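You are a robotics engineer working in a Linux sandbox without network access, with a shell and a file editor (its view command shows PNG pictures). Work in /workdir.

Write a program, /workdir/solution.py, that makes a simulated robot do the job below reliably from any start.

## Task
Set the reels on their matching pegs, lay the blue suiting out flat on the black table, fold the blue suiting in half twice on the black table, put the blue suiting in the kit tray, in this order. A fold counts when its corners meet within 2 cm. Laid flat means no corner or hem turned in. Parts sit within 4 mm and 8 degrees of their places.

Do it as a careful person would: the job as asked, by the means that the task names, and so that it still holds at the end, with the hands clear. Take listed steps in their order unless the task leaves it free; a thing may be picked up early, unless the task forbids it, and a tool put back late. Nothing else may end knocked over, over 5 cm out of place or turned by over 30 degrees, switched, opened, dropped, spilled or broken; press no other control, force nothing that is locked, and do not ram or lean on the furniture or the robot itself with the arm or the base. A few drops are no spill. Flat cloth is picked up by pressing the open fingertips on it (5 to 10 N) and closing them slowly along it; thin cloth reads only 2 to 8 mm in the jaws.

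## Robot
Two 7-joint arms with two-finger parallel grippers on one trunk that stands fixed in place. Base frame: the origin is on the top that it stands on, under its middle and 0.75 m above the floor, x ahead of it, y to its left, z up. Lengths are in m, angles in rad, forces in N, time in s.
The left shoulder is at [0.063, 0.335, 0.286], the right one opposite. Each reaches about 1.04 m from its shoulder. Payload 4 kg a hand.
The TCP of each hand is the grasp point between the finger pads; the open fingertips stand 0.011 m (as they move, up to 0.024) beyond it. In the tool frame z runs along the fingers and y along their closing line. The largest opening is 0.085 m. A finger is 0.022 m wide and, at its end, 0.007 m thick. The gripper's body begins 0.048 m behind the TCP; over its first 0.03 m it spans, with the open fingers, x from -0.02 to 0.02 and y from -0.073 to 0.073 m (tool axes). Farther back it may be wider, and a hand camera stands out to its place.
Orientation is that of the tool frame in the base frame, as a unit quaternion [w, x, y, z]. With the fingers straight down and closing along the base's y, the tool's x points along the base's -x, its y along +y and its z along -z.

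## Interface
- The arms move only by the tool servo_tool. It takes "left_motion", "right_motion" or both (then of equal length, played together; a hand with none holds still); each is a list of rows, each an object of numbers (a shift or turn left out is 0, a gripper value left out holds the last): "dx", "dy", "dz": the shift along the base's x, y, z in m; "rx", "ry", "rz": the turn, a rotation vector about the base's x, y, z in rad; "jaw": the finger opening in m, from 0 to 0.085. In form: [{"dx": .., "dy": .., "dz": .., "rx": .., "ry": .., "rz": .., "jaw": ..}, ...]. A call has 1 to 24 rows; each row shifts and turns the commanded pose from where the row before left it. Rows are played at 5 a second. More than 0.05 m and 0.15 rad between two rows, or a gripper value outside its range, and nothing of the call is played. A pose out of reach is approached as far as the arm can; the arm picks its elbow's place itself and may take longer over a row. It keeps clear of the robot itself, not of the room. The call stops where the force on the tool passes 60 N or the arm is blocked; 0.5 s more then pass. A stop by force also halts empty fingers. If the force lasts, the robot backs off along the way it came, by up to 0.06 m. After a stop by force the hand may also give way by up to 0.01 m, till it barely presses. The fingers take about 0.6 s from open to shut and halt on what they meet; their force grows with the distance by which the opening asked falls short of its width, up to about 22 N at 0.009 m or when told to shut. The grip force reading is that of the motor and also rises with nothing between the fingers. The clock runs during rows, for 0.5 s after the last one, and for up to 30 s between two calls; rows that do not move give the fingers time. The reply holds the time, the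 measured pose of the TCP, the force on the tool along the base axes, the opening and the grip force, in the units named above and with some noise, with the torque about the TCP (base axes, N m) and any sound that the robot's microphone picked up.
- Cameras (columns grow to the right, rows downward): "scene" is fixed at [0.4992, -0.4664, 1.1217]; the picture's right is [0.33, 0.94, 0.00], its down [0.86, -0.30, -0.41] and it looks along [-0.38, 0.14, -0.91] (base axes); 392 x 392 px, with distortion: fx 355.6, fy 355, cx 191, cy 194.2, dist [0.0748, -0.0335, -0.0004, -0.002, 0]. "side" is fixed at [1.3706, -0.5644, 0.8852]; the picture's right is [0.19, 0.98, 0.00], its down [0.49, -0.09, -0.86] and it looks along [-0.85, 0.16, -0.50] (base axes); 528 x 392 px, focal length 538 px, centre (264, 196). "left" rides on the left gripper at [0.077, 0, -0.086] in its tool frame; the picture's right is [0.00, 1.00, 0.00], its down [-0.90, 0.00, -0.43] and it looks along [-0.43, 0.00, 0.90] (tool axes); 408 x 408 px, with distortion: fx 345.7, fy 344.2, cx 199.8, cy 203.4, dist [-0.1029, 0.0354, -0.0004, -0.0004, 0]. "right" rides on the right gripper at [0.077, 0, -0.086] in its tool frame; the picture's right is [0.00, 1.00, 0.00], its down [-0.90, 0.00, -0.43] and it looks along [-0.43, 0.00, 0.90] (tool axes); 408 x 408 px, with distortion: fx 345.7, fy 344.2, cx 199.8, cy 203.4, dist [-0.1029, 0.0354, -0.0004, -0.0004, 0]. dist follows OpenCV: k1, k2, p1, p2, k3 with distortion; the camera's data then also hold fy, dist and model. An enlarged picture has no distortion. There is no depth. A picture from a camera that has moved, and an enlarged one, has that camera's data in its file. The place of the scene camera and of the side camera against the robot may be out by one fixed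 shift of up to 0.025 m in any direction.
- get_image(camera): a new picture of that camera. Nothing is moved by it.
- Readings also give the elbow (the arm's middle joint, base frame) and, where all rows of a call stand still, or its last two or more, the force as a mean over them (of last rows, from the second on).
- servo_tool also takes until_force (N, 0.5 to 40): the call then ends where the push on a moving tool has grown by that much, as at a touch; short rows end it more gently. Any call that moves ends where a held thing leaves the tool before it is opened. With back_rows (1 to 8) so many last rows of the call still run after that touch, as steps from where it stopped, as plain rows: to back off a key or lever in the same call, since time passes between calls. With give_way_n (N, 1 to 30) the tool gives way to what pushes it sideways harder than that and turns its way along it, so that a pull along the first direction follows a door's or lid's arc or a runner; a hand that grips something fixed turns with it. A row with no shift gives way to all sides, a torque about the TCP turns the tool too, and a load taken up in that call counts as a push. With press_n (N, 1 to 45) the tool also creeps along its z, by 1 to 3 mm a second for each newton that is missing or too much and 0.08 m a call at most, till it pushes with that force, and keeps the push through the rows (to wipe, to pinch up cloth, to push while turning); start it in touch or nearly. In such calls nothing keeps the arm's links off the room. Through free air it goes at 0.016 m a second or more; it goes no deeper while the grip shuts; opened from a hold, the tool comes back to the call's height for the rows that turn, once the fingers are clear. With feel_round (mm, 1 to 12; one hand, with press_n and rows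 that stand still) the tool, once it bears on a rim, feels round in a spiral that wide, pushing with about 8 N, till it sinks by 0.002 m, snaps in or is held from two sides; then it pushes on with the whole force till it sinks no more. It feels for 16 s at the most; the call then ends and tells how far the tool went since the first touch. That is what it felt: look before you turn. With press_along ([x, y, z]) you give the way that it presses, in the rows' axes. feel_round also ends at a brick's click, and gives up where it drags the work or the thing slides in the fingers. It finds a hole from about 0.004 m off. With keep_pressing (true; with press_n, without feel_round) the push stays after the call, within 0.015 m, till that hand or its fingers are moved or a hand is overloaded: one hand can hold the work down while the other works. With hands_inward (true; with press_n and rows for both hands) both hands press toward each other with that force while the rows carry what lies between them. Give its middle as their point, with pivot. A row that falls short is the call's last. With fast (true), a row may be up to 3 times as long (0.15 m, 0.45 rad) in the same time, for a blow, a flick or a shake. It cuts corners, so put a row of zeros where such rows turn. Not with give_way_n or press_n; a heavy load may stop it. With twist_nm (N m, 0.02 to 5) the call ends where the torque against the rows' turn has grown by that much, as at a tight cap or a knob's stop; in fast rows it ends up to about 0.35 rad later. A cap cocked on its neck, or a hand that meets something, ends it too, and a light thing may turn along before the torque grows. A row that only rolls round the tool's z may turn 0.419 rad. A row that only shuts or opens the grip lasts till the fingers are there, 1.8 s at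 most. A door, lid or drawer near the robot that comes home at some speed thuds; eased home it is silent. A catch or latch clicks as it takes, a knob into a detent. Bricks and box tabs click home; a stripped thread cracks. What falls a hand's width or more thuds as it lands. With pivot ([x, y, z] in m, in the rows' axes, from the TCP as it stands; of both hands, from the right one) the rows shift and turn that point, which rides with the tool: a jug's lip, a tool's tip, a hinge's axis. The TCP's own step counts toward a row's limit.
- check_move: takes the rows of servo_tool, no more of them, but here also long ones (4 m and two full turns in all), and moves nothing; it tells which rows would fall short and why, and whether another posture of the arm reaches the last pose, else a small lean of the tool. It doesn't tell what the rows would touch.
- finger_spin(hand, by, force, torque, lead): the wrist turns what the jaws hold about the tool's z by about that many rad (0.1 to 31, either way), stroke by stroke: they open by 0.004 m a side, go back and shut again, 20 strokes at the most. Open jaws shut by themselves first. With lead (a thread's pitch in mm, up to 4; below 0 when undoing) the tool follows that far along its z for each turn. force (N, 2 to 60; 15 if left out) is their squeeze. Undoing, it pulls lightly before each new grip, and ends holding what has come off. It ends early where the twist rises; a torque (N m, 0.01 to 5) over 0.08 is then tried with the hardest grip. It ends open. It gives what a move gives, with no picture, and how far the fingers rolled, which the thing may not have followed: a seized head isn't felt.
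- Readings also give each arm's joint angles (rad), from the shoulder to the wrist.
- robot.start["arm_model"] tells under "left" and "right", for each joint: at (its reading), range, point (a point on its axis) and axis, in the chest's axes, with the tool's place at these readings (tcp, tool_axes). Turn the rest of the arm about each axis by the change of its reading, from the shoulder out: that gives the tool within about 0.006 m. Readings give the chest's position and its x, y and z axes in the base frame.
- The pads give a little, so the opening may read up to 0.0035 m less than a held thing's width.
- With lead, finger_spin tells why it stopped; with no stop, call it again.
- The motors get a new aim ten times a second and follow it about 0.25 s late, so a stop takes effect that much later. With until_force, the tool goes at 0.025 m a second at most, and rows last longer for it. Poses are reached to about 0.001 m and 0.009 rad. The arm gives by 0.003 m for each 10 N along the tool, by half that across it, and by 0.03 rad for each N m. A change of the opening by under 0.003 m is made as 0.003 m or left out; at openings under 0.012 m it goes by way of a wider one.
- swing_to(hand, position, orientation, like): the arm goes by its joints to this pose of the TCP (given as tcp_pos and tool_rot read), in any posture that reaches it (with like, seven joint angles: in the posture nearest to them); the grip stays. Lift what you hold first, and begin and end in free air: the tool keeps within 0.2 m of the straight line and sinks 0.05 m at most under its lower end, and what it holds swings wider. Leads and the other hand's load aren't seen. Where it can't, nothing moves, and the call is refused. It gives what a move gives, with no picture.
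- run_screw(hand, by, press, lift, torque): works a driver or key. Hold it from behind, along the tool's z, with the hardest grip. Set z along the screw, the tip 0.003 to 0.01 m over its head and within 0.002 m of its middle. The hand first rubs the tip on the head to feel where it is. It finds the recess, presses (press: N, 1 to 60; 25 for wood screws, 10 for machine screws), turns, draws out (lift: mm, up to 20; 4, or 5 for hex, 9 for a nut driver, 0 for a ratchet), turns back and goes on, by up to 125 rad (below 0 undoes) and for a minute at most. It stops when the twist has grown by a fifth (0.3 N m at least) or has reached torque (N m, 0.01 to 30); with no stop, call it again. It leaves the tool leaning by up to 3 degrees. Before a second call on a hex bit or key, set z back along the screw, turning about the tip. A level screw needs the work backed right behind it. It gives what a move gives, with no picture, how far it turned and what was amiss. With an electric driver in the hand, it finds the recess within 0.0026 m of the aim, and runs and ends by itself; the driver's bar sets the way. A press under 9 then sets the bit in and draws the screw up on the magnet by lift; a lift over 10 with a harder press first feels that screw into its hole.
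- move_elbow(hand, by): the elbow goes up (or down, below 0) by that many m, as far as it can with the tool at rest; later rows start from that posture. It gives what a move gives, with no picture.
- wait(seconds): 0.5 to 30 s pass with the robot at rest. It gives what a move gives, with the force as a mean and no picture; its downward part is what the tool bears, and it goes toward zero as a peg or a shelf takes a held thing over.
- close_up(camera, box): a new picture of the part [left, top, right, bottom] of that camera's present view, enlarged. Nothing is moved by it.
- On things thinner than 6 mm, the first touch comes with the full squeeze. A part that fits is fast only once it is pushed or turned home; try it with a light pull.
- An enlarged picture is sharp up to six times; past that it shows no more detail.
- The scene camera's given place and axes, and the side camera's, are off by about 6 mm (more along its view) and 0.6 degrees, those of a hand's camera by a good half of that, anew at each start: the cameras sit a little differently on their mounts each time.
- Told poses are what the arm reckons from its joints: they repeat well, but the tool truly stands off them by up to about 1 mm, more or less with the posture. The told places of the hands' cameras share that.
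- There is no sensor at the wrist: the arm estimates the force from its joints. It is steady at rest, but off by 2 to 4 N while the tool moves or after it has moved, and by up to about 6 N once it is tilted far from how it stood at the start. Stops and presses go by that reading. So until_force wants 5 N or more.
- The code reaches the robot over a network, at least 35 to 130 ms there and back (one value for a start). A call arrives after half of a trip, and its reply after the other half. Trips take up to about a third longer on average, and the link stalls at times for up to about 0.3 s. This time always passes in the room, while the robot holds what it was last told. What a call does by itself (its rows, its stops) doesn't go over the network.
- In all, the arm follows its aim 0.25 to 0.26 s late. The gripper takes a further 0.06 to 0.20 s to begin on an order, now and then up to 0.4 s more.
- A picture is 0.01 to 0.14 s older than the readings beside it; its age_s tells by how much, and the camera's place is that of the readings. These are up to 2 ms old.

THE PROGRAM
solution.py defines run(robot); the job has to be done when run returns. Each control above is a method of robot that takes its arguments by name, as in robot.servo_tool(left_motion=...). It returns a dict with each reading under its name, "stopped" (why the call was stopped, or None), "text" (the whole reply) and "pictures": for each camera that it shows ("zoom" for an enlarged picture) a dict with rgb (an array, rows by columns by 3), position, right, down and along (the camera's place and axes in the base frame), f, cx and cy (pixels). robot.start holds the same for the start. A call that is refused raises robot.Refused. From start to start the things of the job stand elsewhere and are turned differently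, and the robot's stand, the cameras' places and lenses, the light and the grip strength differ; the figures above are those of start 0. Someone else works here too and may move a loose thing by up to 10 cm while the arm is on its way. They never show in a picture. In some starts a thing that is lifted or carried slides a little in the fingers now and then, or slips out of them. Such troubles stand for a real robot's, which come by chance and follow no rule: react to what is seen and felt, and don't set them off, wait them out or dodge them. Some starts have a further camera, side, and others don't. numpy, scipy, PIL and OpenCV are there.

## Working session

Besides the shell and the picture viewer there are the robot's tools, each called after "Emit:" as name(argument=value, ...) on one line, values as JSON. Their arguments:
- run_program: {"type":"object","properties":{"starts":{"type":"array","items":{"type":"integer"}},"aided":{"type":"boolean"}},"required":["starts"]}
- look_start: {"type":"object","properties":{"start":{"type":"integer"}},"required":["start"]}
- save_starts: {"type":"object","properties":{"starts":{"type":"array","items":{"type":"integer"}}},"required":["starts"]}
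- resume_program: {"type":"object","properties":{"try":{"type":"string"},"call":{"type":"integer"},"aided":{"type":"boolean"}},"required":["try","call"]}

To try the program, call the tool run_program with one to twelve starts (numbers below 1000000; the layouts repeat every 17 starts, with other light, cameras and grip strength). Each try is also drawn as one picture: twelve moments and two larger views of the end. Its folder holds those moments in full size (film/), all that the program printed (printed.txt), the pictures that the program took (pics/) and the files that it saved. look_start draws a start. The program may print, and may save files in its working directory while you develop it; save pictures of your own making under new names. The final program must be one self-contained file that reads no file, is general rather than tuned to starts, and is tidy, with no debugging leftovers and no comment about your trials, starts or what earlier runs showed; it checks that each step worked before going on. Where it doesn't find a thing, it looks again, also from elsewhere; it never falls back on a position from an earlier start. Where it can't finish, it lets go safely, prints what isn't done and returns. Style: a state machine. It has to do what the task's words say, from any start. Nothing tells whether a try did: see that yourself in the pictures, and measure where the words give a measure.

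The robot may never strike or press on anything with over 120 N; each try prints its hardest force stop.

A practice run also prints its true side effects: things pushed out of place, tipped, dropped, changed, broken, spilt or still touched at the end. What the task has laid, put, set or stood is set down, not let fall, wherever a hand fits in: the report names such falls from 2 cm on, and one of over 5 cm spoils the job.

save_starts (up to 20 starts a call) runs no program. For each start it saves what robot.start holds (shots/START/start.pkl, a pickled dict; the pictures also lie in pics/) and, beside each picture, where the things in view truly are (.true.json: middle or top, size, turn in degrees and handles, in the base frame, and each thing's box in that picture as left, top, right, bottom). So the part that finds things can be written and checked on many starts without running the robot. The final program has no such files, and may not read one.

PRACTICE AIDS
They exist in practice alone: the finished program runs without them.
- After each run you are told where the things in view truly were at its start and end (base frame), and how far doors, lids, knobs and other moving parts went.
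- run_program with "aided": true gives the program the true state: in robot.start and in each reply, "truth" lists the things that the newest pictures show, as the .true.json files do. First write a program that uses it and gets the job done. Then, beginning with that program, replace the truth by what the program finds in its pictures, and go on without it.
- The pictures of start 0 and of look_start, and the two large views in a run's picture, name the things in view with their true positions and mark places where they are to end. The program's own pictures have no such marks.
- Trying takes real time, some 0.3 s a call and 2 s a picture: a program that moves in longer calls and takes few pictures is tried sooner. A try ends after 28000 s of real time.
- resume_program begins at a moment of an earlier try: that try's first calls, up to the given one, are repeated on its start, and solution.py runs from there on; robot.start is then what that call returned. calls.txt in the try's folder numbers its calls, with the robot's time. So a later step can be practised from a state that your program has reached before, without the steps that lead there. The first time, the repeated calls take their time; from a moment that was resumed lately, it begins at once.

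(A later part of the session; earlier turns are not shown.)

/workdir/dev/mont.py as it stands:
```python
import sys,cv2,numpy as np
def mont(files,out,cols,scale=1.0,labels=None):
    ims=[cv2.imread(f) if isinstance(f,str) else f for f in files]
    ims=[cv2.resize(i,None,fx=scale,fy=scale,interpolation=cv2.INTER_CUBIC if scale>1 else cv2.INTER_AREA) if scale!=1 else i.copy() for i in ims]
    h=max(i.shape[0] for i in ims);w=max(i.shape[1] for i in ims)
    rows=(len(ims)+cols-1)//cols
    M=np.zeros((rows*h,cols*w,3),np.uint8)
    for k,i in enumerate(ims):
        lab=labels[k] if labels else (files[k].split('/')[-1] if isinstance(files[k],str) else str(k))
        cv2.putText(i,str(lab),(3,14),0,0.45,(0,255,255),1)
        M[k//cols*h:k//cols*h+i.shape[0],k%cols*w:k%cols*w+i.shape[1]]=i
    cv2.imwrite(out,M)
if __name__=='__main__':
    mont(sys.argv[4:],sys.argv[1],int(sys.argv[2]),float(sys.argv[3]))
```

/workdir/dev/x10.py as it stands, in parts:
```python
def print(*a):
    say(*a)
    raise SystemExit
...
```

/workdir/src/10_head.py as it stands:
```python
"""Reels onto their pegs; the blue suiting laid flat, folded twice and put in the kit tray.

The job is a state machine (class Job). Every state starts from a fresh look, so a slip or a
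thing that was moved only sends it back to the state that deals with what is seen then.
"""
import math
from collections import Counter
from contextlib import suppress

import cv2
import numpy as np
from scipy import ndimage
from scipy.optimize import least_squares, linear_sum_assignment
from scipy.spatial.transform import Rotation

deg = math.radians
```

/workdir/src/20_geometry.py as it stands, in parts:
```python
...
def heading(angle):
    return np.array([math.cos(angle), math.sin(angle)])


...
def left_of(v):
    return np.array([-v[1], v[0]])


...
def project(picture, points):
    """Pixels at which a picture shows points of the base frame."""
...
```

```bash
cd /workdir; cat src/80_fold.py src/90_job.py; echo ------; cat dev/hook.py; echo -----; cat dev/x12.py; echo ----; cat dev/x3.py dev/b.sh dev/snaps.py dev/tc.py dev/ik.py
```

```text
# ---------------------------------------------------------------- folding, and into the tray

HALF = SIDE / 2
FOLDED = 0.145  # what a side measures when it is folded in half
LEFT_PARK = pose((0.36, 0.28), 0.22, deg(120))


def squared_up(corners, towards):
    """A quad's corners, anticlockwise from the one that is rearmost and rightmost along a direction."""
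    return np.roll(corners, -np.argmin(corners @ (towards + left_of(towards))), axis=0)


class FoldStates:
    """Cloth is folded by pinching it on the fold line, lifting it so the halves hang, and laying it down."""

    def fold_way(self, y, yaw, tilt, farther):
        """A hand's poses for laying a fold. The table's edge sweeps the hems back, so none gets under."""
        stations = [(-0.01, 0.19), (0.045, 0.18), (0.045, 0.035), (-0.136 - farther, 0.033)]
        return [pose((self.table.front + x, y), z, yaw, tilt) for x, z in stations]

    def fold(self, corners, inset, line, farther):
        """Both hands fold a quad's rear half onto its front half."""
        rig = self.rig
        middles = {"left": corners[2:].mean(0), "right": corners[:2].mean(0)}
        yaw = bearing(middles["left"] - middles["right"])
        spots = {h: middles[h] + inset * inward * heading(yaw) for h, inward in zip(HANDS, (-1, 1))}
        span = np.linalg.norm(spots["left"] - spots["right"]) - 0.003
        lean = self.lean(span)
        for skew, tilt in np.radians([(skew, tilt) for skew in (0, -6, -12) for tilt in (31, 38, 45)]):
            holds = {"left": pose(spots["left"], 0.025, yaw + skew, tilt), "right": pose(spots["right"], 0.025, yaw, lean)}
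            ways = {"left": self.fold_way(line, deg(90) + skew, tilt, farther), "right": self.fold_way(line - span, deg(90), lean, farther)}
            if self.base_clearance(spots["left"], yaw + skew) > 0.118 and rig.reaches({h: [p + UP, p, p + UP, *ways[h]] for h, p in holds.items()}, PINCH):
                break
        else:
            say('no holds', rig.now['text'][:300])
            raise Trouble("the hands don't reach the fold line")
        say('fold', r3(math.degrees(yaw), 1), r3(math.degrees(skew), 0), r3(math.degrees(tilt), 0), rig.pinch(holds, PINCH, force=9.0), rig.now['time'])
        truth('pinched')
        rig.move({h: [holds[h] + UP, np.r_[holds[h][:2], 0.19, holds[h][3:]], ways[h][0]] for h in holds}, step=0.03)
        truth('hang')
        rig.move({h: ways[h][1:] for h in holds}, step=0.022)
        truth('laid')
        rig.let_go(HANDS, (-0.012, 0.0))
        self.cloth_at = np.array([self.table.front - 0.085 - farther, line - span / 2])

    def lean(self, span):
        return 0.0 if span > 0.15 else deg(-10)

    def fold_square(self):
        """The first fold. A second look, from the far side, tells how the camera sits on the hand."""
        rig = self.rig
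        other = self.view_cloth(self.cloth_at, 0.46, deg(175))
        if other is None or np.linalg.norm(other.centre - self.cloth.centre) > 0.025:
            return self.judge_spread
        sightings = [[(c.view.picture, np.r_[corner, 0.0]) for corner in squared_up(c.sharp_corners(), heading(0))] for c in (self.cloth, other)]
        mount = fit_mount(list(zip(*sightings)))
        rig.mount["right"] = rig.mount["right"] + mount
        corners = np.mean([[on_level(remounted(p, mount), project(p, c), 0.0) for p, c in s] for s in sightings], axis=0)
        truth('flat', corners)
        self.done = 2
        self.fold(corners, 0.025, -0.44, 0.025)
        return self.judge_strip

    def judge_strip(self):
        self.fallback = self.judge_strip
        self.cloth = cloth = self.see_cloth(0.42)
        note('cloth', cloth=cloth)
        corners = squared_up(cloth.sharp_corners(), heading(0))
        truth('strip', corners)
        sides, faults = sides_of(corners), shape_faults(cloth, cloth.quad())
        say('  strip', r3(sides), r3(faults), r3(cloth.area / SIDE ** 2))
        widths, lengths = np.sort(sides).reshape(2, 2)
        if np.abs(widths - FOLDED).max() > 0.008 or lengths.min() < 0.282 or max(faults[:2]) > 0.011:
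            return self.unfold
        along = corners[1] + corners[2] - corners[0] - corners[3]
        placed = sides[0] > sides[1] and abs(bearing(along)) < deg(8) and np.linalg.norm(corners.mean(0) - self.strip_place()) < 0.025
        return self.fold_strip if placed else self.turn_strip

    def strip_place(self):
        return np.array([self.table.front - HALF - 0.003, -0.54])

    def turn_strip(self):
        """Turns the strip to lie along x, since the left hand only gets there closing along x."""
        rig = self.rig
        corners = self.cloth.quad()
        along = nearest_turn(bearing(max(corners - np.roll(corners, 1, 0), key=np.linalg.norm)), deg(45), math.pi)
        self.cloth_at = self.strip_place()
        rig.pin("right", corners.mean(0), along + math.pi / 2, 0.085)
        rig.slide("right", self.cloth_at - corners.mean(0), -along)
        return self.judge_strip

    def fold_strip(self):
        self.fold(squared_up(self.cloth.sharp_corners(), heading(0)), 0.02, -0.44, 0.03)
        return self.judge_packet

    def is_packet(self, cloth):
        corners = squared_up(cloth.quad(), heading(0))
        sides, faults = sides_of(corners), shape_faults(cloth, corners)
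        truth('packet', corners)
        say('  packet', r3(sides), r3(faults), r3(cloth.area / SIDE ** 2), 't', self.rig.now['time'])
        return np.abs(sides - FOLDED).max() < 0.014 and max(faults[:2]) < 0.013

    def judge_packet(self):
        self.fallback = self.judge_packet
        self.cloth = self.see_cloth(0.3)
        note('cloth', cloth=self.cloth)
        if not self.is_packet(self.cloth):
            return self.unfold
        self.done = 3
        study(self)
        return self.stow_packet

    def unfold(self):
        """A fold whose corners don't meet is opened again."""
        self.done, self.fallback = 1, self.judge_spread
        return self.pull_open

    def tray_way(self):
        """The right hand's poses for laying the packet in over a wall, which sweeps the hems back."""
        tray, stations = self.tray, [(-0.025, 0.2), (-0.025, 0.165), (0.02, 0.152), (0.06, 0.122), (0.11, 0.075), (0.155, 0.043), (0.18, 0.038)]
        for way in sorted((tray.out, tray.along, -tray.along), key=lambda w: w[0]):
            for shy in (0.0, 0.012, 0.024):
                wall = tray.bed + shy * unit(tray.bed - self.rig.base["right"]) - 0.112 * way
                poses = [pose(wall + s * way, z, nearest_turn(bearing(way) + math.pi / 2, deg(230))) for s, z in stations]
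                if self.rig.reaches({"right": self.rig.route("right", poses[0], 0.2) + poses[1:] + [poses[-1] + [*(0.02 * way), 0.05, 0, 0, 0]]}):
                    say('  way', r3(way), shy)
                    return poses, way
        raise Trouble("the hand doesn't reach into the tray")

    def stow_packet(self):
        """Takes the packet by its folded edge, which holds all layers, and lays it in the tray."""
        rig = self.rig
        corners = squared_up(self.cloth.quad(), heading(0))
        out = -left_of(unit(corners[0] - corners[3]))
        rig.travel({"left": LEFT_PARK}, height=0.2, strict=False)
        hold = pose((corners[0] + corners[3]) / 2 - 0.009 * out, 0.025, nearest_turn(bearing(out) + math.pi / 2, deg(270)))
        say('stow', rig.pinch({"right": hold}, 0.042, -0.021 * out), rig.now['time'])
        truth('pinched')
        rig.move({"right": [hold + [*(-0.05 * out), 0.06, 0, 0, 0], hold + [*(-0.09 * out), 0.19, 0, 0, 0]]}, step=0.025)
        truth('hang')
        self.cloth_at = self.tray.bed
        rig.travel({"right": pose(self.tray.bed + [0.09, 0.05], 0.3, deg(270))}, height=0.2, step=0.03)
        tray = find_tray(rig.picture("right"), self.tray.centre, 0.6)
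        say('  tray', tray and r3(tray.bed), r3(self.tray.bed))
        if tray is not None and np.linalg.norm(tray.bed - self.tray.bed) > 0.012:
            self.tray = tray
        poses, way = self.tray_way()
        rig.move({"right": poses[:2]}, step=0.025)
        truth('carried')
        rig.move({"right": poses[2:]}, step=0.018)
        truth('laid')
        rig.let_go(["right"], 0.008 * way)
        return self.judge_tray

    def judge_tray(self):
        self.cloth = cloth = self.view_cloth(self.tray.bed, 0.34, deg(200))
        truth('tray')
        if cloth is not None:
            note('cloth', cloth=cloth)
            self.is_packet(cloth)
            say('  in tray', r3(self.tray.local(cloth.quad())))
        study(self)
        self.done = 4
        return None


# ---------------------------------------------------------------- the job

STEPS = ["set the reels on their pegs", "lay the suiting flat", "fold it twice", "put it in the tray"]
MOST_VISITS = 30  # of any one state
TIME_LIMIT = 3000.0


class Job(ReelStates, FlatStates, FoldStates):
    """Each state is a method that does one step, checks it and returns the next state."""

    def __init__(self, robot):
        self.rig, self.visits = Rig(robot), Counter()
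        self.done = 0  # how many of the steps hold
        self.fallback = self.locate_tray  # where to go on from after trouble
        self.tray = self.discs = self.held = None
        self.reels = {}
        self.table, self.cloth_at = Table(), LOOKOUTS[0]
        self.cloth = self.pair = self.holds = None
        self.spreads = None  # since the cloth was last pulled open

    def run(self):
        state = self.fallback
        while state is not None:
            self.visits[state.__name__] += 1
            if self.visits[state.__name__] > MOST_VISITS or self.rig.now["time"] > TIME_LIMIT:
                break
            try:
                state = state()
            except Trouble as trouble:
                print(f"{state.__name__}: {trouble}")
                state = self.recover
        print("not done: " + "; ".join(STEPS[self.done:]) if STEPS[self.done:] else "done")

    def recover(self):
        rig = self.rig
        if self.held:
            self.put_reel_back()
        holding = [h for h in HANDS if ONE_PLY < rig.gap(h) < 0.012]
        if holding and max(rig.pose(h)[2] - 0.06 + (rig.pose(h)[0] > 0.34) for h in holding) > 0:
            ways = {"left": [(0.17, -0.52, 0.28), (0.29, -0.44, 0.035)], "right": [(0.08, -0.8, 0.28), (0.28, -0.66, 0.035)]}
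            rig.move({h: [np.r_[p, rig.pose(h)[3:]] for p in [(*rig.pose(h)[:2], 0.28), *ways[h]]] for h in holding}, step=0.03, strict=False)
        rig.play({h: [{"jaw": PINCH}] for h in HANDS})
        rig.rise(HANDS, 0.1)
        return self.fallback

    def reels_done(self):
        self.done = 1
        return self.judge_spread


def run(robot):
    Job(robot).run()
------


# ---- dev hook
import pickle, time as _time
LOG, PICS, TRUTH, LENIENT = [], [], {}, False
def r3(v, n=3): return np.round(np.asarray(v, float), n).tolist()
def say(*a):
    LOG.append(' '.join(str(x) for x in a))
    open('log.txt', 'w').write('\n'.join(LOG) + '\n')
def dump(): pickle.dump(PICS, open('log.pkl', 'wb'))
_init, _call = Rig.__init__, Rig.call
def init(self, robot):
    if 'arm_model' not in robot.start:
        robot.start.update({k: v for k, v in robot.wait(seconds=0.5).items() if k != 'pictures'})
        robot.start['arm_model'] = {'left': {'point': [[0.06, 0.33, -0.1283], [0.0627, 0.3347, 0.0]]}, 'right': {'point': [[0.06, -0.33, -0.1283], [0.0569, -0.3344, 0.0]]}}
        robot.start['pictures'] = {}
    self.ncalls = 0
    for t in robot.start.get('truth') or []: TRUTH[t['name'] + ('_top' if 'top' in t else '')] = t
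    _init(self, robot)
def call(self, tool, **kw):
    self.ncalls += 1
    r = _call(self, tool, **kw)
    for t in r.get('truth') or []: TRUTH[t['name'] + ('_top' if 'top' in t else '')] = t
    if tool in ('get_image', 'close_up'):
        PICS.append(dict(cam=kw['camera'], pic=r['pictures'][kw['camera'] if tool == 'get_image' else 'zoom'], truth=r.get('truth'), tag=getattr(self, 'tag', ''), n=self.ncalls,
                         tcp={h: (self.now[h + '_tcp_pos'], self.now[h + '_tool_rot'], self.now[h + '_finger_gap']) for h in HANDS}))
    return r
Rig.__init__, Rig.call = init, call
def note(kind, **kw):
    if kind == 'cloth':
        c = kw['cloth']; t = TRUTH.get('blue suiting', {})
        say('look %d' % (len(PICS) - 1), 'open', t.get('lies_open'), 'top', t.get('top_z'), np.round(np.array(t.get('own_corners', [])) * 1000).astype(int).tolist())
        PICS[-1]['cloth'] = dict(outline=c.outline, hem=c.hem, corner=c.corner, tips=c.tips, centre=c.centre)
    else:
        PICS[-1].update(kw)
def truth(tag, quad=None):
    t = TRUTH.get('blue suiting')
    if not t: return
    C = np.array(t['own_corners']) * 1000
    d = np.linalg.norm(C[:, None] - C[None], axis=-1)
    extra = ''
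    if tag == 'flat':
        m = C[:, :2].mean(0); truth.order = [int(np.argmin(np.linalg.norm(C[:, :2] - q * 1000, axis=1))) for q in quad]
        extra = 'seen-true %s' % np.round(quad * 1000 - C[truth.order, :2]).astype(int).tolist()
    C = C[getattr(truth, 'order', [0, 1, 2, 3])]
    if tag in ('strip', 'laid', 'hang'): extra = 'R %s L %s' % ((C[1] - C[0]).round().astype(int).tolist(), (C[2] - C[3]).round().astype(int).tolist())
    if d.max() < 90: extra = 'rel %s max %d' % ((C - C.mean(0)).round().astype(int).tolist(), d.max())
    say('   T', tag, C.round().astype(int).tolist(), 'open', t.get('lies_open'), 'top', t.get('top_z'), extra)
def study(job):
    """extra looks at the open corner of a packet"""
    rig = job.rig
    if job.cloth is None: return
    c = squared_up(job.cloth.quad(), heading(0))
    yaw = rig.pose('right')[3]
    try:
        rig.tag = 'study'
        rig.close_up('right', [*c[1], 0.004], 0.16)
        rig.travel({'right': pose(c[1] + [0.05, -0.03], 0.15, deg(160), 0.0)}, height=0.15, strict=False)
        rig.close_up('right', [*c[1], 0.004], 0.12)
    except Trouble as t: say('study', t)
    rig.tag = ''
-----
OVERHANG, HEM_LINE, TIP = 0.032, -0.435, 0.0245
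SLANT = {"left": deg(70), "right": deg(33)}
def TC(): return np.array(TRUTH['blue suiting']['own_corners'])
def hem_pose(hand, x, y, z, raised):
    axes = Rotation.from_rotvec([0, -raised, 0]).as_matrix() @ tool_axes(pose((0, 0), 0, SLANT[hand] + deg(90), 0.0, deg(82)))
    yaw, tilt, roll = Rotation.from_matrix(axes @ FINGERS_DOWN).as_euler("ZYX")
    return np.r_[np.array([x, y, z]) - TIP * axes[:, 2], nearest_turn(yaw, deg(120)), tilt, roll]
def push_out(job, q):
    rig, E = job.rig, job.edge
    along = unit(q[2] - q[1]); fwd = -left_of(along); w = np.linalg.norm(q[2] - q[1])
    spots = {'right': q[1] + 0.02 * along - 0.048 * fwd, 'left': q[2] - 0.02 * along - 0.048 * fwd}
    goals = {'right': np.array([E + OVERHANG - 0.048, HEM_LINE - w + 0.02]), 'left': np.array([E + OVERHANG - 0.048, HEM_LINE - 0.02])}
    yaw = bearing(along); lean = {'left': deg(31), 'right': 0.0 if w > 0.2 else deg(-10)}
    touch = {h: pose(spots[h], touch_height(lean[h]), yaw, lean[h]) for h in HANDS}
    rig.travel({h: touch[h] + [0, 0, 0.016, 0, 0, 0] for h in HANDS}, height=0.075, jaw=0.0)
    rig.move({h: [touch[h]] for h in HANDS}, step=0.006)
    press = dict(press_n=6, press_along=[0, 0, -1])
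    rig.play({h: [{'jaw': 0.0}] * 2 for h in HANDS}, **press)
    n = max(2, math.ceil(max(np.linalg.norm(goals[h] - spots[h]) for h in HANDS) / 0.012))
    rig.play({h: [{'dx': float((goals[h] - spots[h])[0] / n), 'dy': float((goals[h] - spots[h])[1] / n), 'rz': float((deg(90) - yaw) / n)}] * n for h in HANDS}, **press)
    rig.rise(HANDS, 0.08); truth('pushed')
    return w
def double(job, w):
    rig, E = job.rig, job.edge
    ys = {'left': HEM_LINE - 0.028, 'right': HEM_LINE - w + 0.008}
    def way(*st): return {h: [hem_pose(h, E + x, ys[h], z, deg(a)) for x, z, a in st] for h in HANDS}
    for h, p in way((0.045, 0.085, 25)).items():
        x, y, z, qw = Rotation.from_matrix(tool_axes(p[0])).as_quat()
        rig.call('swing_to', hand=h, position=p[0][:3].tolist(), orientation=[float(qw), float(x), float(y), float(z)], like=LIKE[h]); rig.pose(h)
    joints(rig)
    rig.move(way((0.05, 0.04, 10), (0.05, -0.008, 0), (0.015, -0.008, 0)), jaw=0.06); joints(rig)
    truth('open'); snap(job, 'open')
    rig.move(way((0.015, -0.004, 0)), jaw=0.03); rig.move(way((0.015, 0.001, 0)), jaw=0.0)
    rig.play({h: [{'jaw': 0.0}] for h in HANDS})
    say('gaps', [rig.gap(h) for h in HANDS], rig.now['time']); truth('gripped'); snap(job, 'gripped')
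    rig.move(way((0.01, 0.04, 25), (-0.03, 0.15, 45), (-0.02, 0.29, 45), (0.06, 0.29, 45)), step=0.035); truth('hang'); joints(rig)
    rig.move(way((0.06, 0.18, 45), (-0.04, 0.17, 45)), step=0.025); truth('swept')
    rig.move(way((-0.165, 0.14, 45)), step=0.018); joints(rig); truth('back'); snap(job, 'back')
    rig.move(way((-0.115, 0.135, 45)), step=0.015); truth('apex')
    rig.move(way((-0.03, 0.055, 45)), step=0.015); truth('near'); snap(job, 'near')
    rig.move(way((0.012, 0.014, 35)), step=0.012); truth('laid'); snap(job, 'laid')
    rig.move(way((0.012, 0.018, 35)), jaw=0.018)
    rig.move(way((0.055, 0.03, 35), (0.05, 0.1, 45)), step=0.015); truth('strip')
    job.cloth_at = np.array([E - 0.05, HEM_LINE - w / 2])
    rig.move({'left': [LEFT_WAIT], 'right': [pose((E, HEM_LINE - w), 0.25, deg(90))]}); joints(rig)
LIKE = {'left': [0.85, 1.35, 0, 0.9, -1.7, 1.0, 1.1], 'right': [-0.3, 1.2, 0, 1.1, 0.8, 1.6, -1.2]}
def joints(rig): say('   q', *[r3(rig.now[h + '_joint angles'], 1) for h in HANDS], rig.now['time'])
def snap(job, tag):
    job.rig.tag = tag
    for h in HANDS: job.rig.picture(h)
    job.rig.tag = ''
def trial(self):
    job, rig = self, self.rig
    job.edge = 0.3705; globals()['LENIENT'] = True
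    def true_quad(n):
        return squared_up(job.cloth.sharp_corners(), heading(0))
    q = true_quad(0); truth('flat', q); q = TC()[truth.order][:, :2]
    w = push_out(job, q)
    double(job, w)
    job.cloth = cloth = job.see_cloth(0.42); note('cloth', cloth=cloth); truth('strip')
    q = squared_up(cloth.quad(), heading(0)); c = q.mean(0); goal = np.array([job.edge - 0.17, HEM_LINE - 0.09])
    rig.pin("right", c, deg(180), 0.085); rig.slide('right', np.array([goal[0] - c[0], 0]) * 0.6); c[0] += 0.6 * (goal[0] - c[0])
    rig.pin("right", c, deg(180), 0.085); rig.slide("right", goal - c, deg(-90)); job.cloth_at = goal
    job.cloth = cloth = job.see_cloth(0.42); note('cloth', cloth=cloth); truth('strip')
    w = push_out(job, squared_up(cloth.sharp_corners(), heading(0)))
    double(job, w)
    job.cloth = cloth = job.see_cloth(0.3); note('cloth', cloth=cloth); truth('packet')
    raise SystemExit
def run(robot):
    global TIME_LIMIT, LOOKOUTS
    TIME_LIMIT = 380; LOOKOUTS = LOOKOUTS[:2]
    job = Job(robot); job.fallback = job.judge_spread
    Job.fold_square = trial
    Job.recover = lambda self: None
    try: job.run()
    except SystemExit: pass
    finally:
        say(dict(job.visits), job.rig.now['time'], job.rig.now['text'][:100])
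        dump()
----
def run(robot):
    global TIME_LIMIT, LOOKOUTS
    TIME_LIMIT = 520; LOOKOUTS = LOOKOUTS[:4]
    job = Job(robot)
    try: job.run()
    finally:
        say(dict(job.visits), job.rig.now['time'])
        dump()
#!/bin/bash
# usage: b.sh [extra files]  -> solution.py = src/* + extras
cd /workdir; cat src/*.py "$@" > solution.py; python -m py_compile solution.py && wc -l solution.py
# usage: snaps.py cols scale rundir [tags]
import sys,pickle,glob,numpy as np
sys.path.insert(0,'/workdir/dev')
from mont import mont
ims=[];lab=[]
for r in sys.argv[3].split(','):
  for k,e in enumerate(pickle.load(open(glob.glob('/workdir/runs/%s*/log.pkl'%r)[0],'rb'))):
    if e.get('tag') and (len(sys.argv)<5 or e['tag'] in sys.argv[4].split(',')):
        ims.append(np.ascontiguousarray((255*(e['pic']['rgb']/255)**0.7).astype(np.uint8)[...,::-1])); lab.append('%s.%d %s %s'%(r[-3:],k,e['tag'],e['cam']))
mont(ims,'/workdir/view/a.png',int(sys.argv[1]),float(sys.argv[2]),lab)
# usage: tc.py cols scale runprefix [starts] : cloth looks of a run with holds, one row per start
import sys,glob,pickle,os
sys.path.insert(0,'/workdir/dev')
from mont import mont
exec(''.join(open(f).read() for f in ['/workdir/src/10_head.py','/workdir/src/20_geometry.py']))
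def draw(e,centre=None,size=0.5,step=0.002):
    c=e.get('cloth')
    v=TopView(e['pic'],(c['centre'] if c else [0.2,-0.6]) if centre is None else centre,size,0.002,step)
    im=np.ascontiguousarray((255*(np.clip(v.rgb,0,255)/255)**0.7).astype(np.uint8)[...,::-1])
    px=lambda p:tuple(int(round(a)) for a in ((np.array(p[:2])-v.origin)/v.step)[::-1])
    if c:
        for p,h in zip(c['outline'],np.abs(c['hem'])): cv2.circle(im,px(p),0,(0,int(255*h),int(255*(1-h))),-1)
        for i in c['tips']: cv2.putText(im,'%d'%(9.99*c['corner'][i]),px(c['outline'][i]+0.014*unit(c['outline'][i]-c['centre'])+[0.007,-0.007]),0,0.4,(0,255,255),1)
    for t in e['truth'] or []:
        if t.get('name')=='blue suiting':
            for p in t['own_corners']: cv2.drawMarker(im,px(p),(255,0,255),cv2.MARKER_CROSS,7,1)
    for h,p in (e.get('holds') or {}).items():
        d=left_of(heading(p[3]))*0.02; cv2.line(im,px(p[:2]-d),px(p[:2]+d),(0,160,255) if h=='left' else (255,255,255),2)
    return im
if __name__=='__main__':
    cols=int(sys.argv[1]); ims=[];lab=[]
    pre=sys.argv[3] if sys.argv[3]!='L' else sorted(os.listdir('/workdir/runs'))[-1][:3]
    for r in sorted(glob.glob('/workdir/runs/'+pre+'*'),key=lambda r:int(r.split('start')[-1])):
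        s=r.split('start')[-1]
        if len(sys.argv)>4 and s not in sys.argv[4].split(','): continue
        if not os.path.exists(r+'/log.pkl'): continue
        for k,e in enumerate(pickle.load(open(r+'/log.pkl','rb'))):
            if 'cloth' in e: ims.append(draw(e)); lab.append('%s.%d'%(s,k))
        while len(ims)%cols and not os.environ.get('PACK'): ims.append(np.zeros((8,8,3),np.uint8)); lab.append('')
    mont(ims,'/workdir/view/a.png',cols,float(sys.argv[2]),lab)
import pickle,numpy as np
exec(''.join(open(f).read() for f in ['/workdir/src/10_head.py','/workdir/src/20_geometry.py']))
S=pickle.load(open('/workdir/shots/0/start.pkl','rb')); M=S['arm_model']; CH=np.array(S['chest position'])
def fk(h,q,all=False):
    m=M[h]; R=np.eye(3); t=np.zeros(3); pts=[]
    for a,p,ax,qq in zip(m['at'],m['point'],m['axis'],q):
        p=np.array(p); pts.append(R@p+t+CH); r=Rotation.from_rotvec(unit(ax)*(qq-a)).as_matrix()
        t=R@(p-r@p)+t; R=R@r
    T=R@np.array(m['tcp'])+t+CH; A=R@np.array(m['tool_axes']).T
    return (T,A,pts) if all else (T,A)
def ik(h,pos,A,q0=None,tries=6,seed=0):
    rg=np.array([r if r else [-9,9] for r in M[h]['range']],float); best=None; rs=np.random.RandomState(seed)
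    for k in range(tries):
        s=np.array(M[h]['at'] if q0 is None else q0,float)+(rs.randn(7)*0.7 if k else 0); s=np.clip(s,rg[:,0]+.06,rg[:,1]-.06)
        def f(q):
            T,R=fk(h,q); return np.r_[T-pos,0.2*Rotation.from_matrix(R@A.T).as_rotvec(),0.0005*q[2]]
        r=least_squares(f,s,bounds=(rg[:,0]+.05,rg[:,1]-.05),max_nfev=60)
        e=np.linalg.norm(r.fun[:6])
        if best is None or e<best[0]-1e-4: best=(e,r.x)
        if e<1e-3: break
    return best
if __name__=='__main__':
    for h in M: print(h,M[h])
    print(fk('right',M['right']['at']))
```

```bash
cd /workdir
cat runs/045_start305/log.txt; tail -30 runs/045_start305/calls.txt | cut -c1-220; ls runs/045_start305 runs/045_start305/film
```

```text
  untwist right [-1.49, 0.48, -0.97, 1.12, 0.59, 1.96, -2.45] [-0.84, 0.34, 0.19, 1.15, 0.2, 1.82, -2.08]
look 1 open 0.99 top 0.008 [[354, -730, 0], [65, -754, 0], [36, -462, 1], [329, -443, 0]]
  quad [0.29, 0.287, 0.292, 0.29] [0.004, 0.004, 0.0] area 0.958 margin 0.02
  FLAT
   T flat [[65, -754, 0], [354, -730, 0], [329, -443, 0], [36, -462, 1]] open 0.99 top 0.008 seen-true [[1, -2], [-5, 1], [-2, 0], [1, -5]]
  SHORT left [0.001, 0.004, -0.008, 0.002, -0.011, 0.0] of [0.353, -0.457, 0.08, 1.571, 0.541, -0.006] [1.2, 1.2, 0.1, 0.7, -0.4, 0.8, 0.7] [-1.0, 0.7, -0.1, 1.7, 0.1, 0.8, -0.8] [3.5, -0.8, -0.5] 101.4
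   T pushed [[110, -725, 0], [398, -724, -10], [399, -436, -10], [106, -432, 1]] open 0.99 top 0.007 
   q [0.8, 1.4, -0.1, 0.9, -1.7, 0.9, 1.1] [-0.3, 1.2, -0.0, 1.1, 0.8, 1.6, -1.2] 109.0
   q [0.8, 1.7, -0.1, 0.6, -1.7, 1.1, 0.7] [-0.3, 1.6, 0.1, 0.8, 0.9, 1.9, -0.9] 110.8
   T open [[110, -725, 0], [398, -724, -10], [399, -436, -10], [106, -432, 1]] open 0.99 top 0.007 
gaps [0.0017, 0.0017] 114.3
   T gripped [[113, -725, 0], [400, -726, 1], [401, -437, 4], [108, -432, 1]] open 0.98 top 0.008 
  SHORT left [-0.018, -0.006, -0.002, 0.075, -0.009, 0.041] of [0.434, -0.44, 0.298, 2.666, 0.727, 1.102] [0.9, 0.9, -0.1, 1.1, -1.6, 0.7, 1.1] [-0.4, 0.7, -0.1, 1.2, 0.8, 1.7, -1.0] [5.3, 0.6, -0.9] 118.8
   T hang [[446, -728, 20], [441, -726, 301], [417, -446, 297], [420, -437, 10]] open 0.16 top 0.303 R [-5, 2, 281] L [-3, -9, 287]
   q [0.9, 0.9, -0.1, 1.1, -1.6, 0.7, 1.1] [-0.4, 0.7, -0.1, 1.2, 0.8, 1.7, -1.0] 118.8
   T swept [[366, -726, -89], [340, -726, 182], [335, -440, 179], [374, -434, -97]] open 0.24 top 0.185 
   q [1.1, 1.0, -0.1, 1.6, -2.4, 0.7, 2.1] [-0.6, 0.6, 0.0, 2.1, 1.0, 1.0, -1.5] 123.7
   T back [[393, -720, -4], [215, -725, 150], [209, -440, 149], [389, -428, 2]] open 0.68 top 0.153 
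   T apex [[393, -720, -5], [266, -726, 146], [260, -440, 144], [389, -428, 1]] open 0.55 top 0.149 
   T near [[393, -720, -5], [350, -726, 66], [344, -440, 64], [389, -428, 1]] open 0.51 top 0.069 
   T laid [[400, -720, -6], [395, -726, 23], [387, -440, 22], [390, -427, 0]] open 0.5 top 0.026 R [-5, -6, 29] L [-3, -13, 22]
   T strip [[399, -720, -10], [400, -724, -10], [394, -438, 1], [390, -427, 0]] open 0.5 top 0.014 R [1, -4, 0] L [4, -11, 1]
   q [1.1, 0.7, 0.3, 1.4, -0.9, 0.8, 1.4] [-1.1, 0.5, -0.3, 1.4, 0.2, 1.3, -0.8] 137.0
look 12 open 0.5 top 0.014 [[400, -724, -10], [399, -720, -10], [390, -427, 0], [394, -438, 1]]
   T strip [[399, -720, -10], [400, -724, -10], [394, -438, 1], [390, -427, 0]] open 0.5 top 0.014 R [1, -4, 0] L [4, -11, 1]
  pin 0.0124 [-1.2, -0.5, 8.7]
  slid 0.0119 [4.4, 0.0, 10.8]
  pin 0.0125 [0.3, 0.0, 8.6]
  slid 0.011 [2.1, -1.9, 9.6]
look 13 open 0.5 top 0.011 [[62, -617, 1], [66, -616, 0], [353, -587, 0], [342, -591, 3]]
   T strip [[66, -616, 0], [62, -617, 1], [342, -591, 3], [353, -587, 0]] open 0.5 top 0.011 R [-4, -1, 1] L [-11, -4, 3]
  SHORT left [0.0, 0.002, -0.008, 0.001, -0.006, -0.003] of [0.354, -0.456, 0.08, 1.568, 0.547, -0.001] [1.3, 1.2, 0.5, 0.7, -0.8, 0.9, 0.8] [-0.9, 0.6, -0.2, 2.0, -0.0, 0.7, -0.8] [4.4, -0.2, -0.4] 178.9
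   T pushed [[114, -587, 0], [110, -587, 1], [396, -579, -8], [399, -576, -19]] open 0.51 top 0.01 
   q [0.8, 1.4, -0.1, 0.9, -1.7, 0.9, 1.1] [-0.1, 1.1, -0.0, 1.3, 0.7, 1.7, -1.3] 185.4
   q [0.8, 1.7, -0.1, 0.6, -1.7, 1.1, 0.7] [-0.1, 1.6, 0.0, 1.0, 0.7, 1.9, -1.2] 187.3
   T open [[114, -587, 0], [110, -587, 1], [396, -579, -8], [399, -576, -19]] open 0.51 top 0.01 
gaps [0.0017, 0.0017] 190.7
   T gripped [[120, -582, 0], [117, -581, 1], [408, -572, 5], [388, -571, 2]] open 0.49 top 0.018 
{'judge_spread': 1, 'trial': 1, '<lambda>': 1} 192.3 time: 192.3
left_tcp_pos: [0.3757, -0.4471, 0.0299]
left_tool_rot: [0.626, 0.757, -0.187, -0.009]
le
73 147.2 s servo_tool
74 148.1 s servo_tool
75 149.3 s servo_tool
76 150.3 s servo_tool
77 152.0 s servo_tool
78 153.2 s servo_tool
79 154.7 s servo_tool
80 155.9 s servo_tool
81 156.8 s servo_tool
82 161.4 s servo_tool
83 162.3 s servo_tool
84 163.1 s servo_tool
85 167.4 s servo_tool
86 167.5 s close_up
87 173.1 s servo_tool
88 174.4 s servo_tool
89 175.4 s servo_tool
90 177.2 s servo_tool
91 178.9 s servo_tool
92 182.0 s swing_to
93 185.4 s swing_to
94 187.3 s servo_tool
95 187.3 s get_image
96 187.4 s get_image
97 188.7 s servo_tool
98 189.9 s servo_tool
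99 190.7 s servo_tool
100 190.8 s get_image
101 190.8 s get_image
102 192.3 s servo_tool
runs/045_start305:
calls.txt
film
film.png
log.pkl
log.txt
pics
printed.txt
solution.py

runs/045_start305/film:
00_86s.png
01_91s.png
02_96s.png
03_109s.png
04_119s.png
05_125s.png
06_133s.png
07_142s.png
08_149s.png
09_173s.png
10_185s.png
11_192s.png
```

```bash
cd /workdir; cat shots/0/pics/000_scene.true.json | python -c "
import json,sys
d=json.load(sys.stdin)
print(json.dumps(d)[:3500])"; ls shots
```

```text
{"time_s": 0.0, "things": [{"name": "kit tray", "centre": [0.19, -0.056, 0.02], "size": [0.23, 0.29, 0.04], "yaw": -4.0, "tilt": 0, "foot_top_z": [0.0, 0.04], "box": [217, 172, 323, 256]}, {"name": "cream thread reel", "centre": [0.235, -0.129, 0.031], "size": [0.035, 0.035, 0.052], "yaw": -4.0, "tilt": 0, "foot_top_z": [0.005, 0.057], "box": [248, 221, 261, 237]}, {"name": "teal thread reel", "centre": [0.131, -0.114, 0.031], "size": [0.035, 0.035, 0.052], "yaw": -4.0, "tilt": 0, "foot_top_z": [0.005, 0.057], "box": [240, 192, 253, 207]}, {"name": "orange thread reel", "centre": [0.149, -0.033, 0.031], "size": [0.035, 0.035, 0.052], "yaw": -4.0, "tilt": 0, "foot_top_z": [0.005, 0.057], "box": [263, 189, 277, 205]}, {"name": "purple thread reel", "centre": [0.246, -0.048, 0.031], "size": [0.035, 0.035, 0.052], "yaw": -4.0, "tilt": 0, "foot_top_z": [0.005, 0.057], "box": [272, 217, 286, 233]}, {"name": "blue suiting", "centre": [0.043, -0.79, 0.013], "corners": [[-0.051, -0.813, 0.018], [0.137, -0.892, 0.0], [0.11, -0.731, 0.016], [-0.028, -0.708, 0.0]], "top_z": 0.048, "own_corners": [[-0.052, -0.8, 0.0], [-0.028, -0.708, 0.0], [0.006, -0.696, 0.003], [0.137, -0.892, 0.0]], "lies_open": 0.33, "box": [12, 213, 64, 280]}, {"name": "black table", "top": [-0.057, -0.129, 0.0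], "size": [1.583, 0.855], "yaw": 90.0}, {"name": "kit tray", "top": [0.188, -0.086, 0.005], "size": [0.22, 0.219], "yaw": -4.0}]}
0
1
10
1000
102
11
119
12
13
136
14
15
16
17
19
2
2001
21
26
3
30002
34
4
400003
5
51
6
68
7
8
85
9
```

```bash
cd /workdir; cat runs/045_start305/printed.txt | cut -c1-600; python dev/snaps.py 4 0.9 045 open,gripped,near,laid
```

```text
trial: stopped in row 5 (left hand): the force on the tool passed its limit at 60 N (the readings are from after the stop); the commanded pose is now the measured one
not done: set the reels on their pegs; lay the suiting flat; fold it twice; put it in the tray
```

View /workdir/view/a.png

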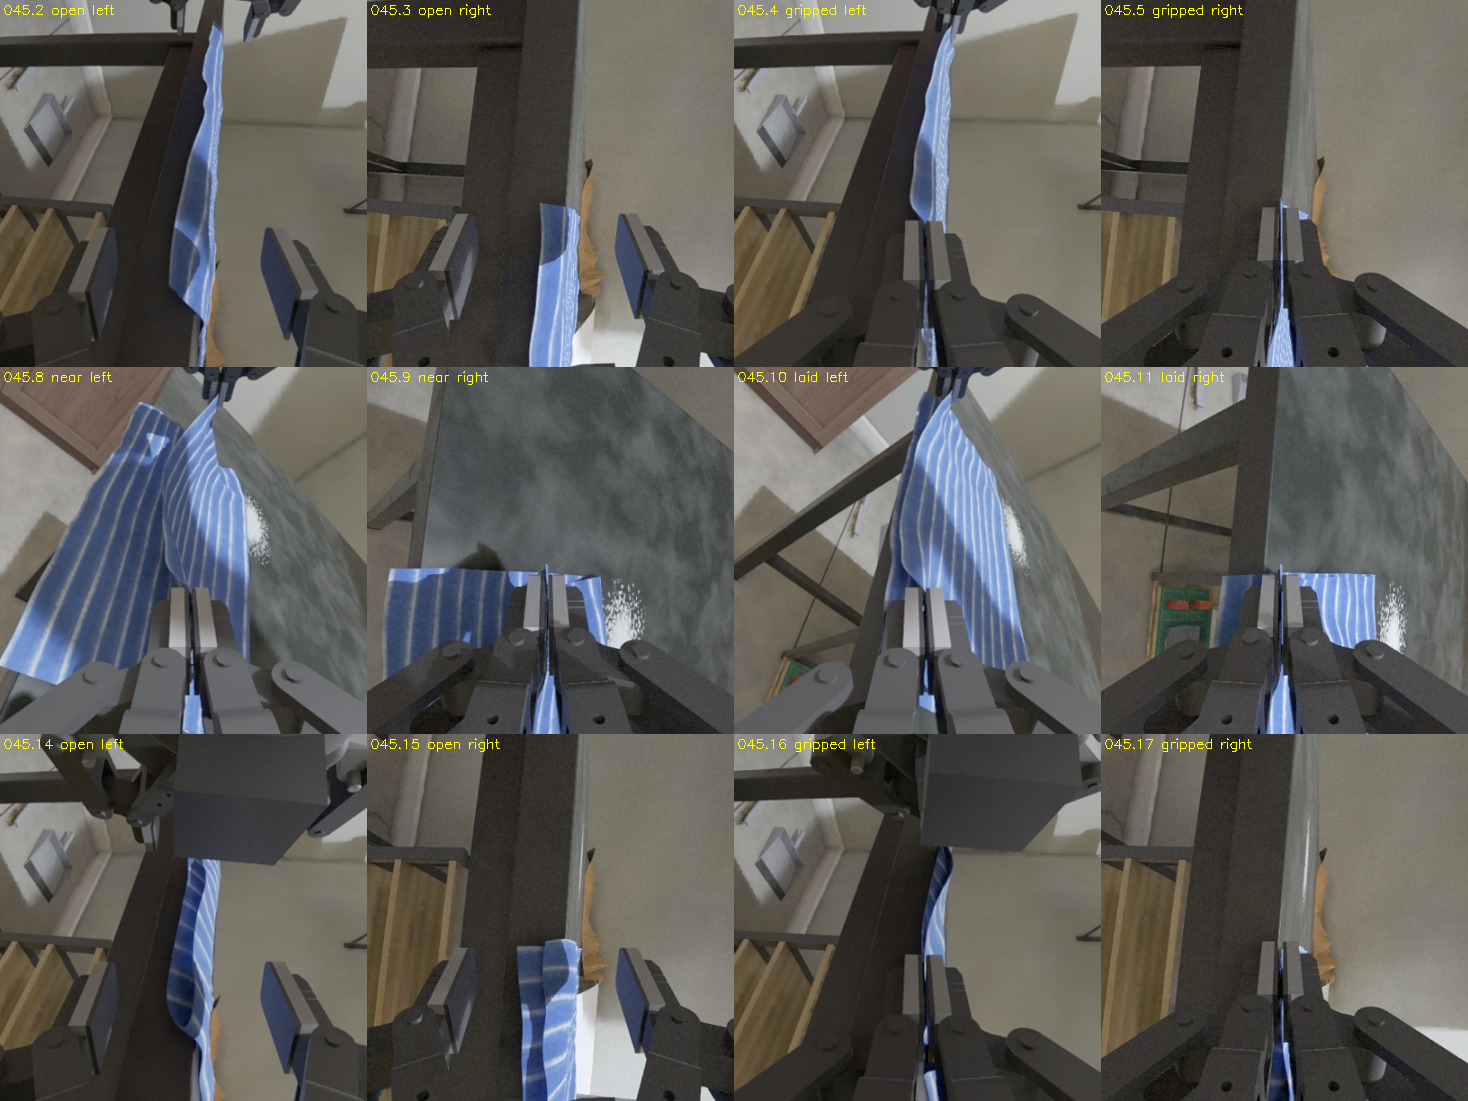

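```bash
cd /workdir; python - <<E
import cv2,numpy as np
ims=[cv2.imread('runs/045_start305/film/'+f) for f in ['10_185s.png','11_192s.png']]
print([i.shape for i in ims])
cv2.imwrite('view/a.png',np.hstack([cv2.resize(i,None,fx=1.4,fy=1.4,interpolation=cv2.INTER_CUBIC) for i in ims]))
E
```

```text
[(400, 640, 3), (400, 640, 3)]
```

View /workdir/view/a.png

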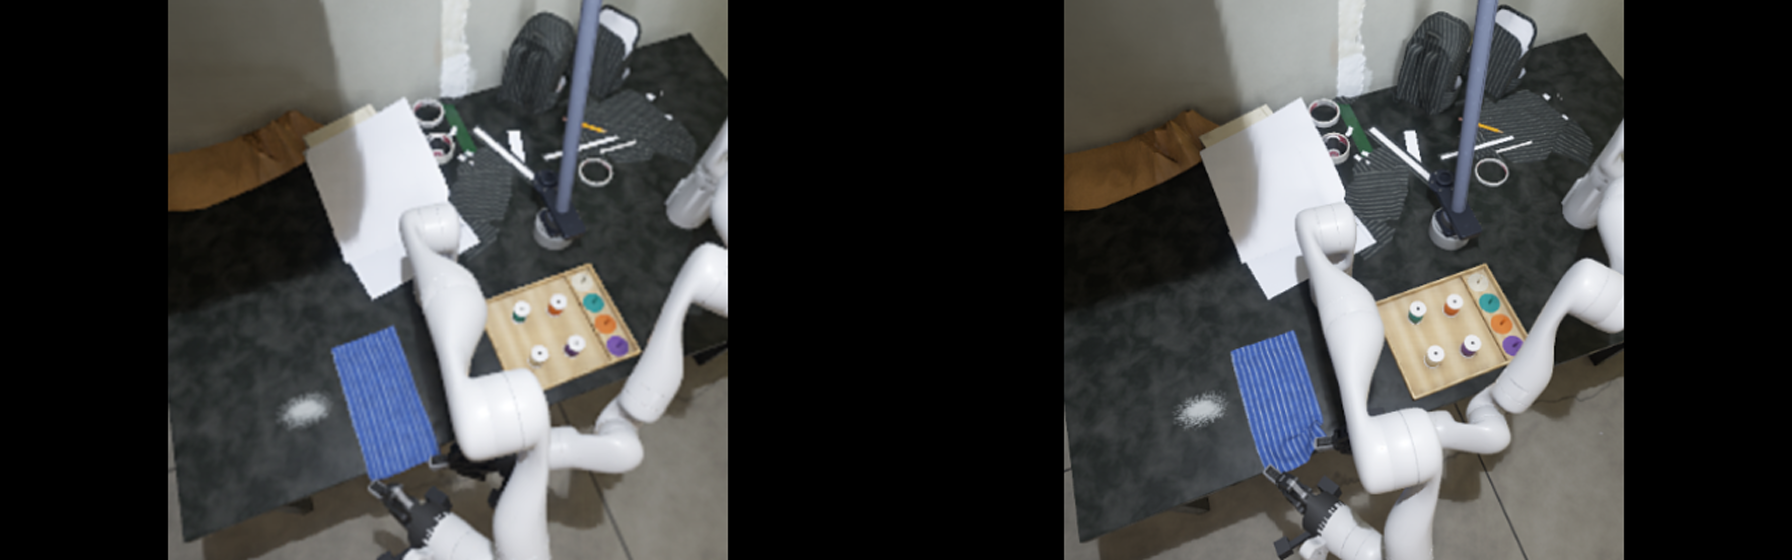

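```bash
cd /workdir; python - <<E
import cv2,numpy as np,pickle
exec(''.join(open(f).read() for f in ['src/10_head.py','src/20_geometry.py']))
S=pickle.load(open('shots/0/start.pkl','rb'))
out=[]
for cam in ('side','scene'):
  p=S['pictures'][cam]
  for h in ('left','right'):
    T=np.array(S[h+'_tcp_pos']); w,x,y,z=S[h+'_tool_rot']; A=Rotation.from_quat([x,y,z,w]).as_matrix()
    c=project(p,T+A@[0,0,-0.08]); s=7
    M=np.array([[s,0,220-s*c[0]],[0,s,260-s*c[1]]])
    im=cv2.warpAffine((255*(p['rgb'][...,::-1]/255)**0.6).astype(np.uint8),M,(440,520),flags=cv2.INTER_CUBIC)
    for q,col in (([0,0,0],(0,0,255)),([0.077,0,-0.086],(0,255,0)),([-0.06,0,-0.1],(255,0,0)),([0,0,-0.1],(0,255,255)),([0,0,-0.15],(0,255,255))):
        u=M@np.r_[project(p,T+A@q),1]; cv2.circle(im,tuple(int(v) for v in u),4,col,-1)
    out.append(im)
cv2.imwrite('view/a.png',np.hstack(out))
P=pickle.load(open('runs/045_start305/log.pkl','rb'))
for k in (14,16):
    e=P[k]; print(e['tcp']); print({a:np.round(e['pic'][a],3) for a in ('position','right','down','along')})
E
```

```text
{'left': ([0.401, -0.4397, -0.0018], [0.646, 0.742, -0.134, -0.116], 0.0605), 'right': ([0.4057, -0.5587, -0.0045], [0.578, 0.663, -0.359, -0.313], 0.0608)}
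{'position': array([ 0.502, -0.387,  0.01 ]), 'right': array([-0.052, -0.13 ,  0.99 ]), 'down': array([-0.695,  0.717,  0.057]), 'along': array([-0.717, -0.685, -0.127])}
{'left': ([0.3991, -0.4366, 0.0041], [0.65, 0.737, -0.144, -0.115], 0.0017), 'right': ([0.4063, -0.5588, 0.0057], [0.575, 0.665, -0.36, -0.314], 0.0017)}
{'position': array([ 0.501, -0.384,  0.016]), 'right': array([-0.062, -0.117,  0.991]), 'down': array([-0.688,  0.724,  0.042]), 'along': array([-0.723, -0.68 , -0.126])}
```

View /workdir/view/a.png

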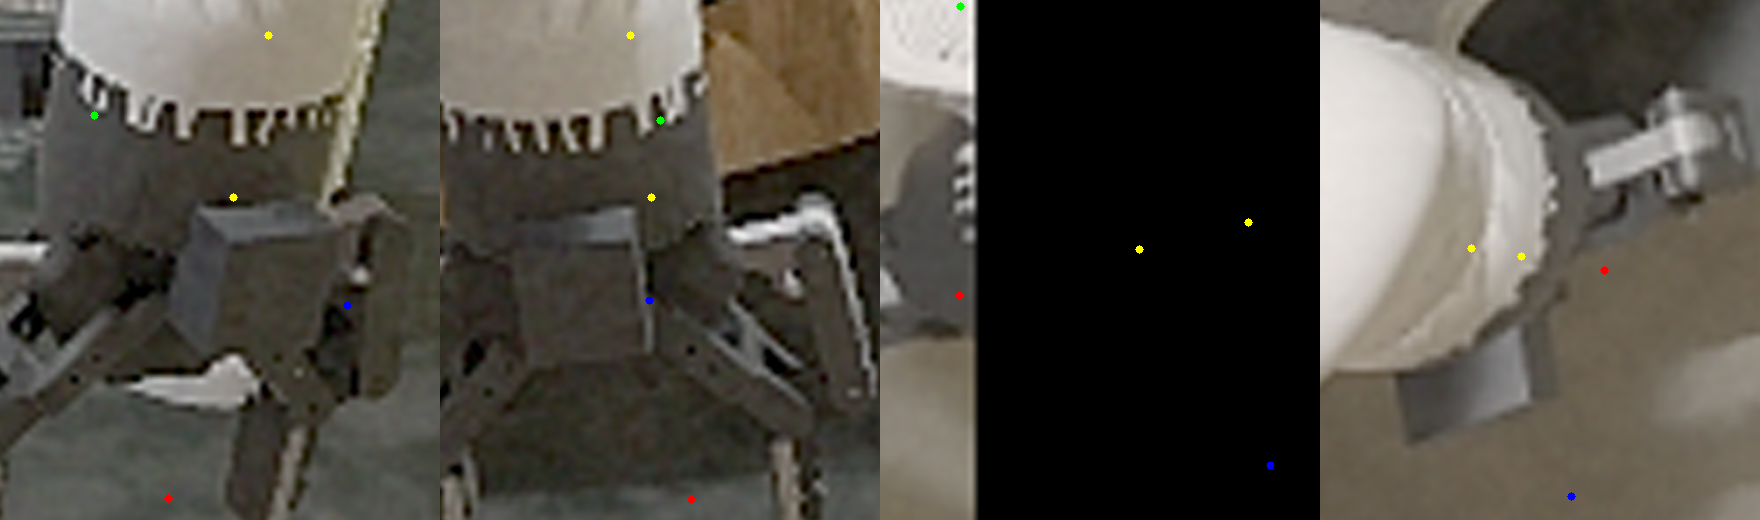

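```bash
cd /workdir; python - <<E
import cv2,numpy as np,pickle,glob,json
exec(''.join(open(f).read() for f in ['src/10_head.py','src/20_geometry.py']))
P=pickle.load(open('runs/045_start305/log.pkl','rb'))
out=[]
for k in (14,16):
    e=P[k]; p=e['pic']; T,(w,x,y,z),_=e['tcp']['right']; A=Rotation.from_quat([x,y,z,w]).as_matrix(); T=np.array(T)
    im=cv2.resize((255*(p['rgb'][:220,...,::-1]/255)**0.5).astype(np.uint8),None,fx=2,fy=2,interpolation=cv2.INTER_CUBIC)
    B=np.array([[a,b,c] for a in (-0.066,-0.035) for b in (-0.016,0.016) for c in (-0.105,-0.075)])
    U=(project(p,T+B@A.T)*2).astype(int)
    for i in range(8):
        for j in range(i):
            if bin(i^j).count('1')==1: cv2.line(im,tuple(U[i]),tuple(U[j]),(0,255,0),1)
    out.append(im)
cv2.imwrite('view/a.png',np.hstack(out))
for s in range(17):
    d=json.load(open('shots/%d/pics/000_scene.true.json'%s))['things']
    t=[a for a in d if a['name']=='kit tray' and 'centre' in a][0]; b=[a for a in d if a['name']=='kit tray' and 'top' in a]
    u=heading(deg(t['yaw'])); c=np.array(t['centre'][:2]); C=np.array([c+a*0.115*u+b_*0.145*left_of(u) for a in (-1,1) for b_ in (-1,1)])
    print(s,t['yaw'],'bed',b[0]['top'][:2] if b else None,'xmax %.3f'%C[:,0].max(),'frontright',C[np.argmax(C@[1,-1])].round(3))
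E
```

```text
0 -4.0 bed [0.188, -0.086] xmax 0.315 frontright [ 0.295 -0.209]
1 3.0 bed [0.2, -0.105] xmax 0.321 frontright [ 0.321 -0.213]
2 89.0 bed [0.252, -0.155] xmax 0.368 frontright [ 0.364 -0.272]
3 172.0 bed [0.23, -0.07] xmax 0.360 frontright [ 0.32 -0.26]
4 -2.0 bed [0.219, -0.101] xmax 0.340 frontright [ 0.33 -0.22]
5 9.0 bed [0.242, -0.104] xmax 0.373 frontright [ 0.373 -0.199]
6 179.0 bed [0.183, -0.063] xmax 0.301 frontright [ 0.295 -0.24 ]
7 -174.0 bed [0.187, 0.012] xmax 0.320 frontright [ 0.32 -0.15]
8 165.0 bed [0.218, -0.061] xmax 0.359 frontright [ 0.284 -0.261]
9 -8.0 bed [0.231, -0.099] xmax 0.369 frontright [ 0.329 -0.229]
10 5.0 bed [0.235, -0.032] xmax 0.359 frontright [ 0.359 -0.135]
11 -4.0 bed [0.225, -0.043] xmax 0.352 frontright [ 0.332 -0.165]
12 -169.0 bed [0.229, 0.013] xmax 0.376 frontright [ 0.376 -0.137]
13 -172.0 bed [0.2, -0.066] xmax 0.338 frontright [ 0.338 -0.224]
14 8.0 bed [0.197, -0.077] xmax 0.327 frontright [ 0.327 -0.175]
15 11.0 bed [0.225, -0.096] xmax 0.360 frontright [ 0.36  -0.186]
16 1.0 bed [0.235, -0.137] xmax 0.352 frontright [ 0.352 -0.25 ]
```

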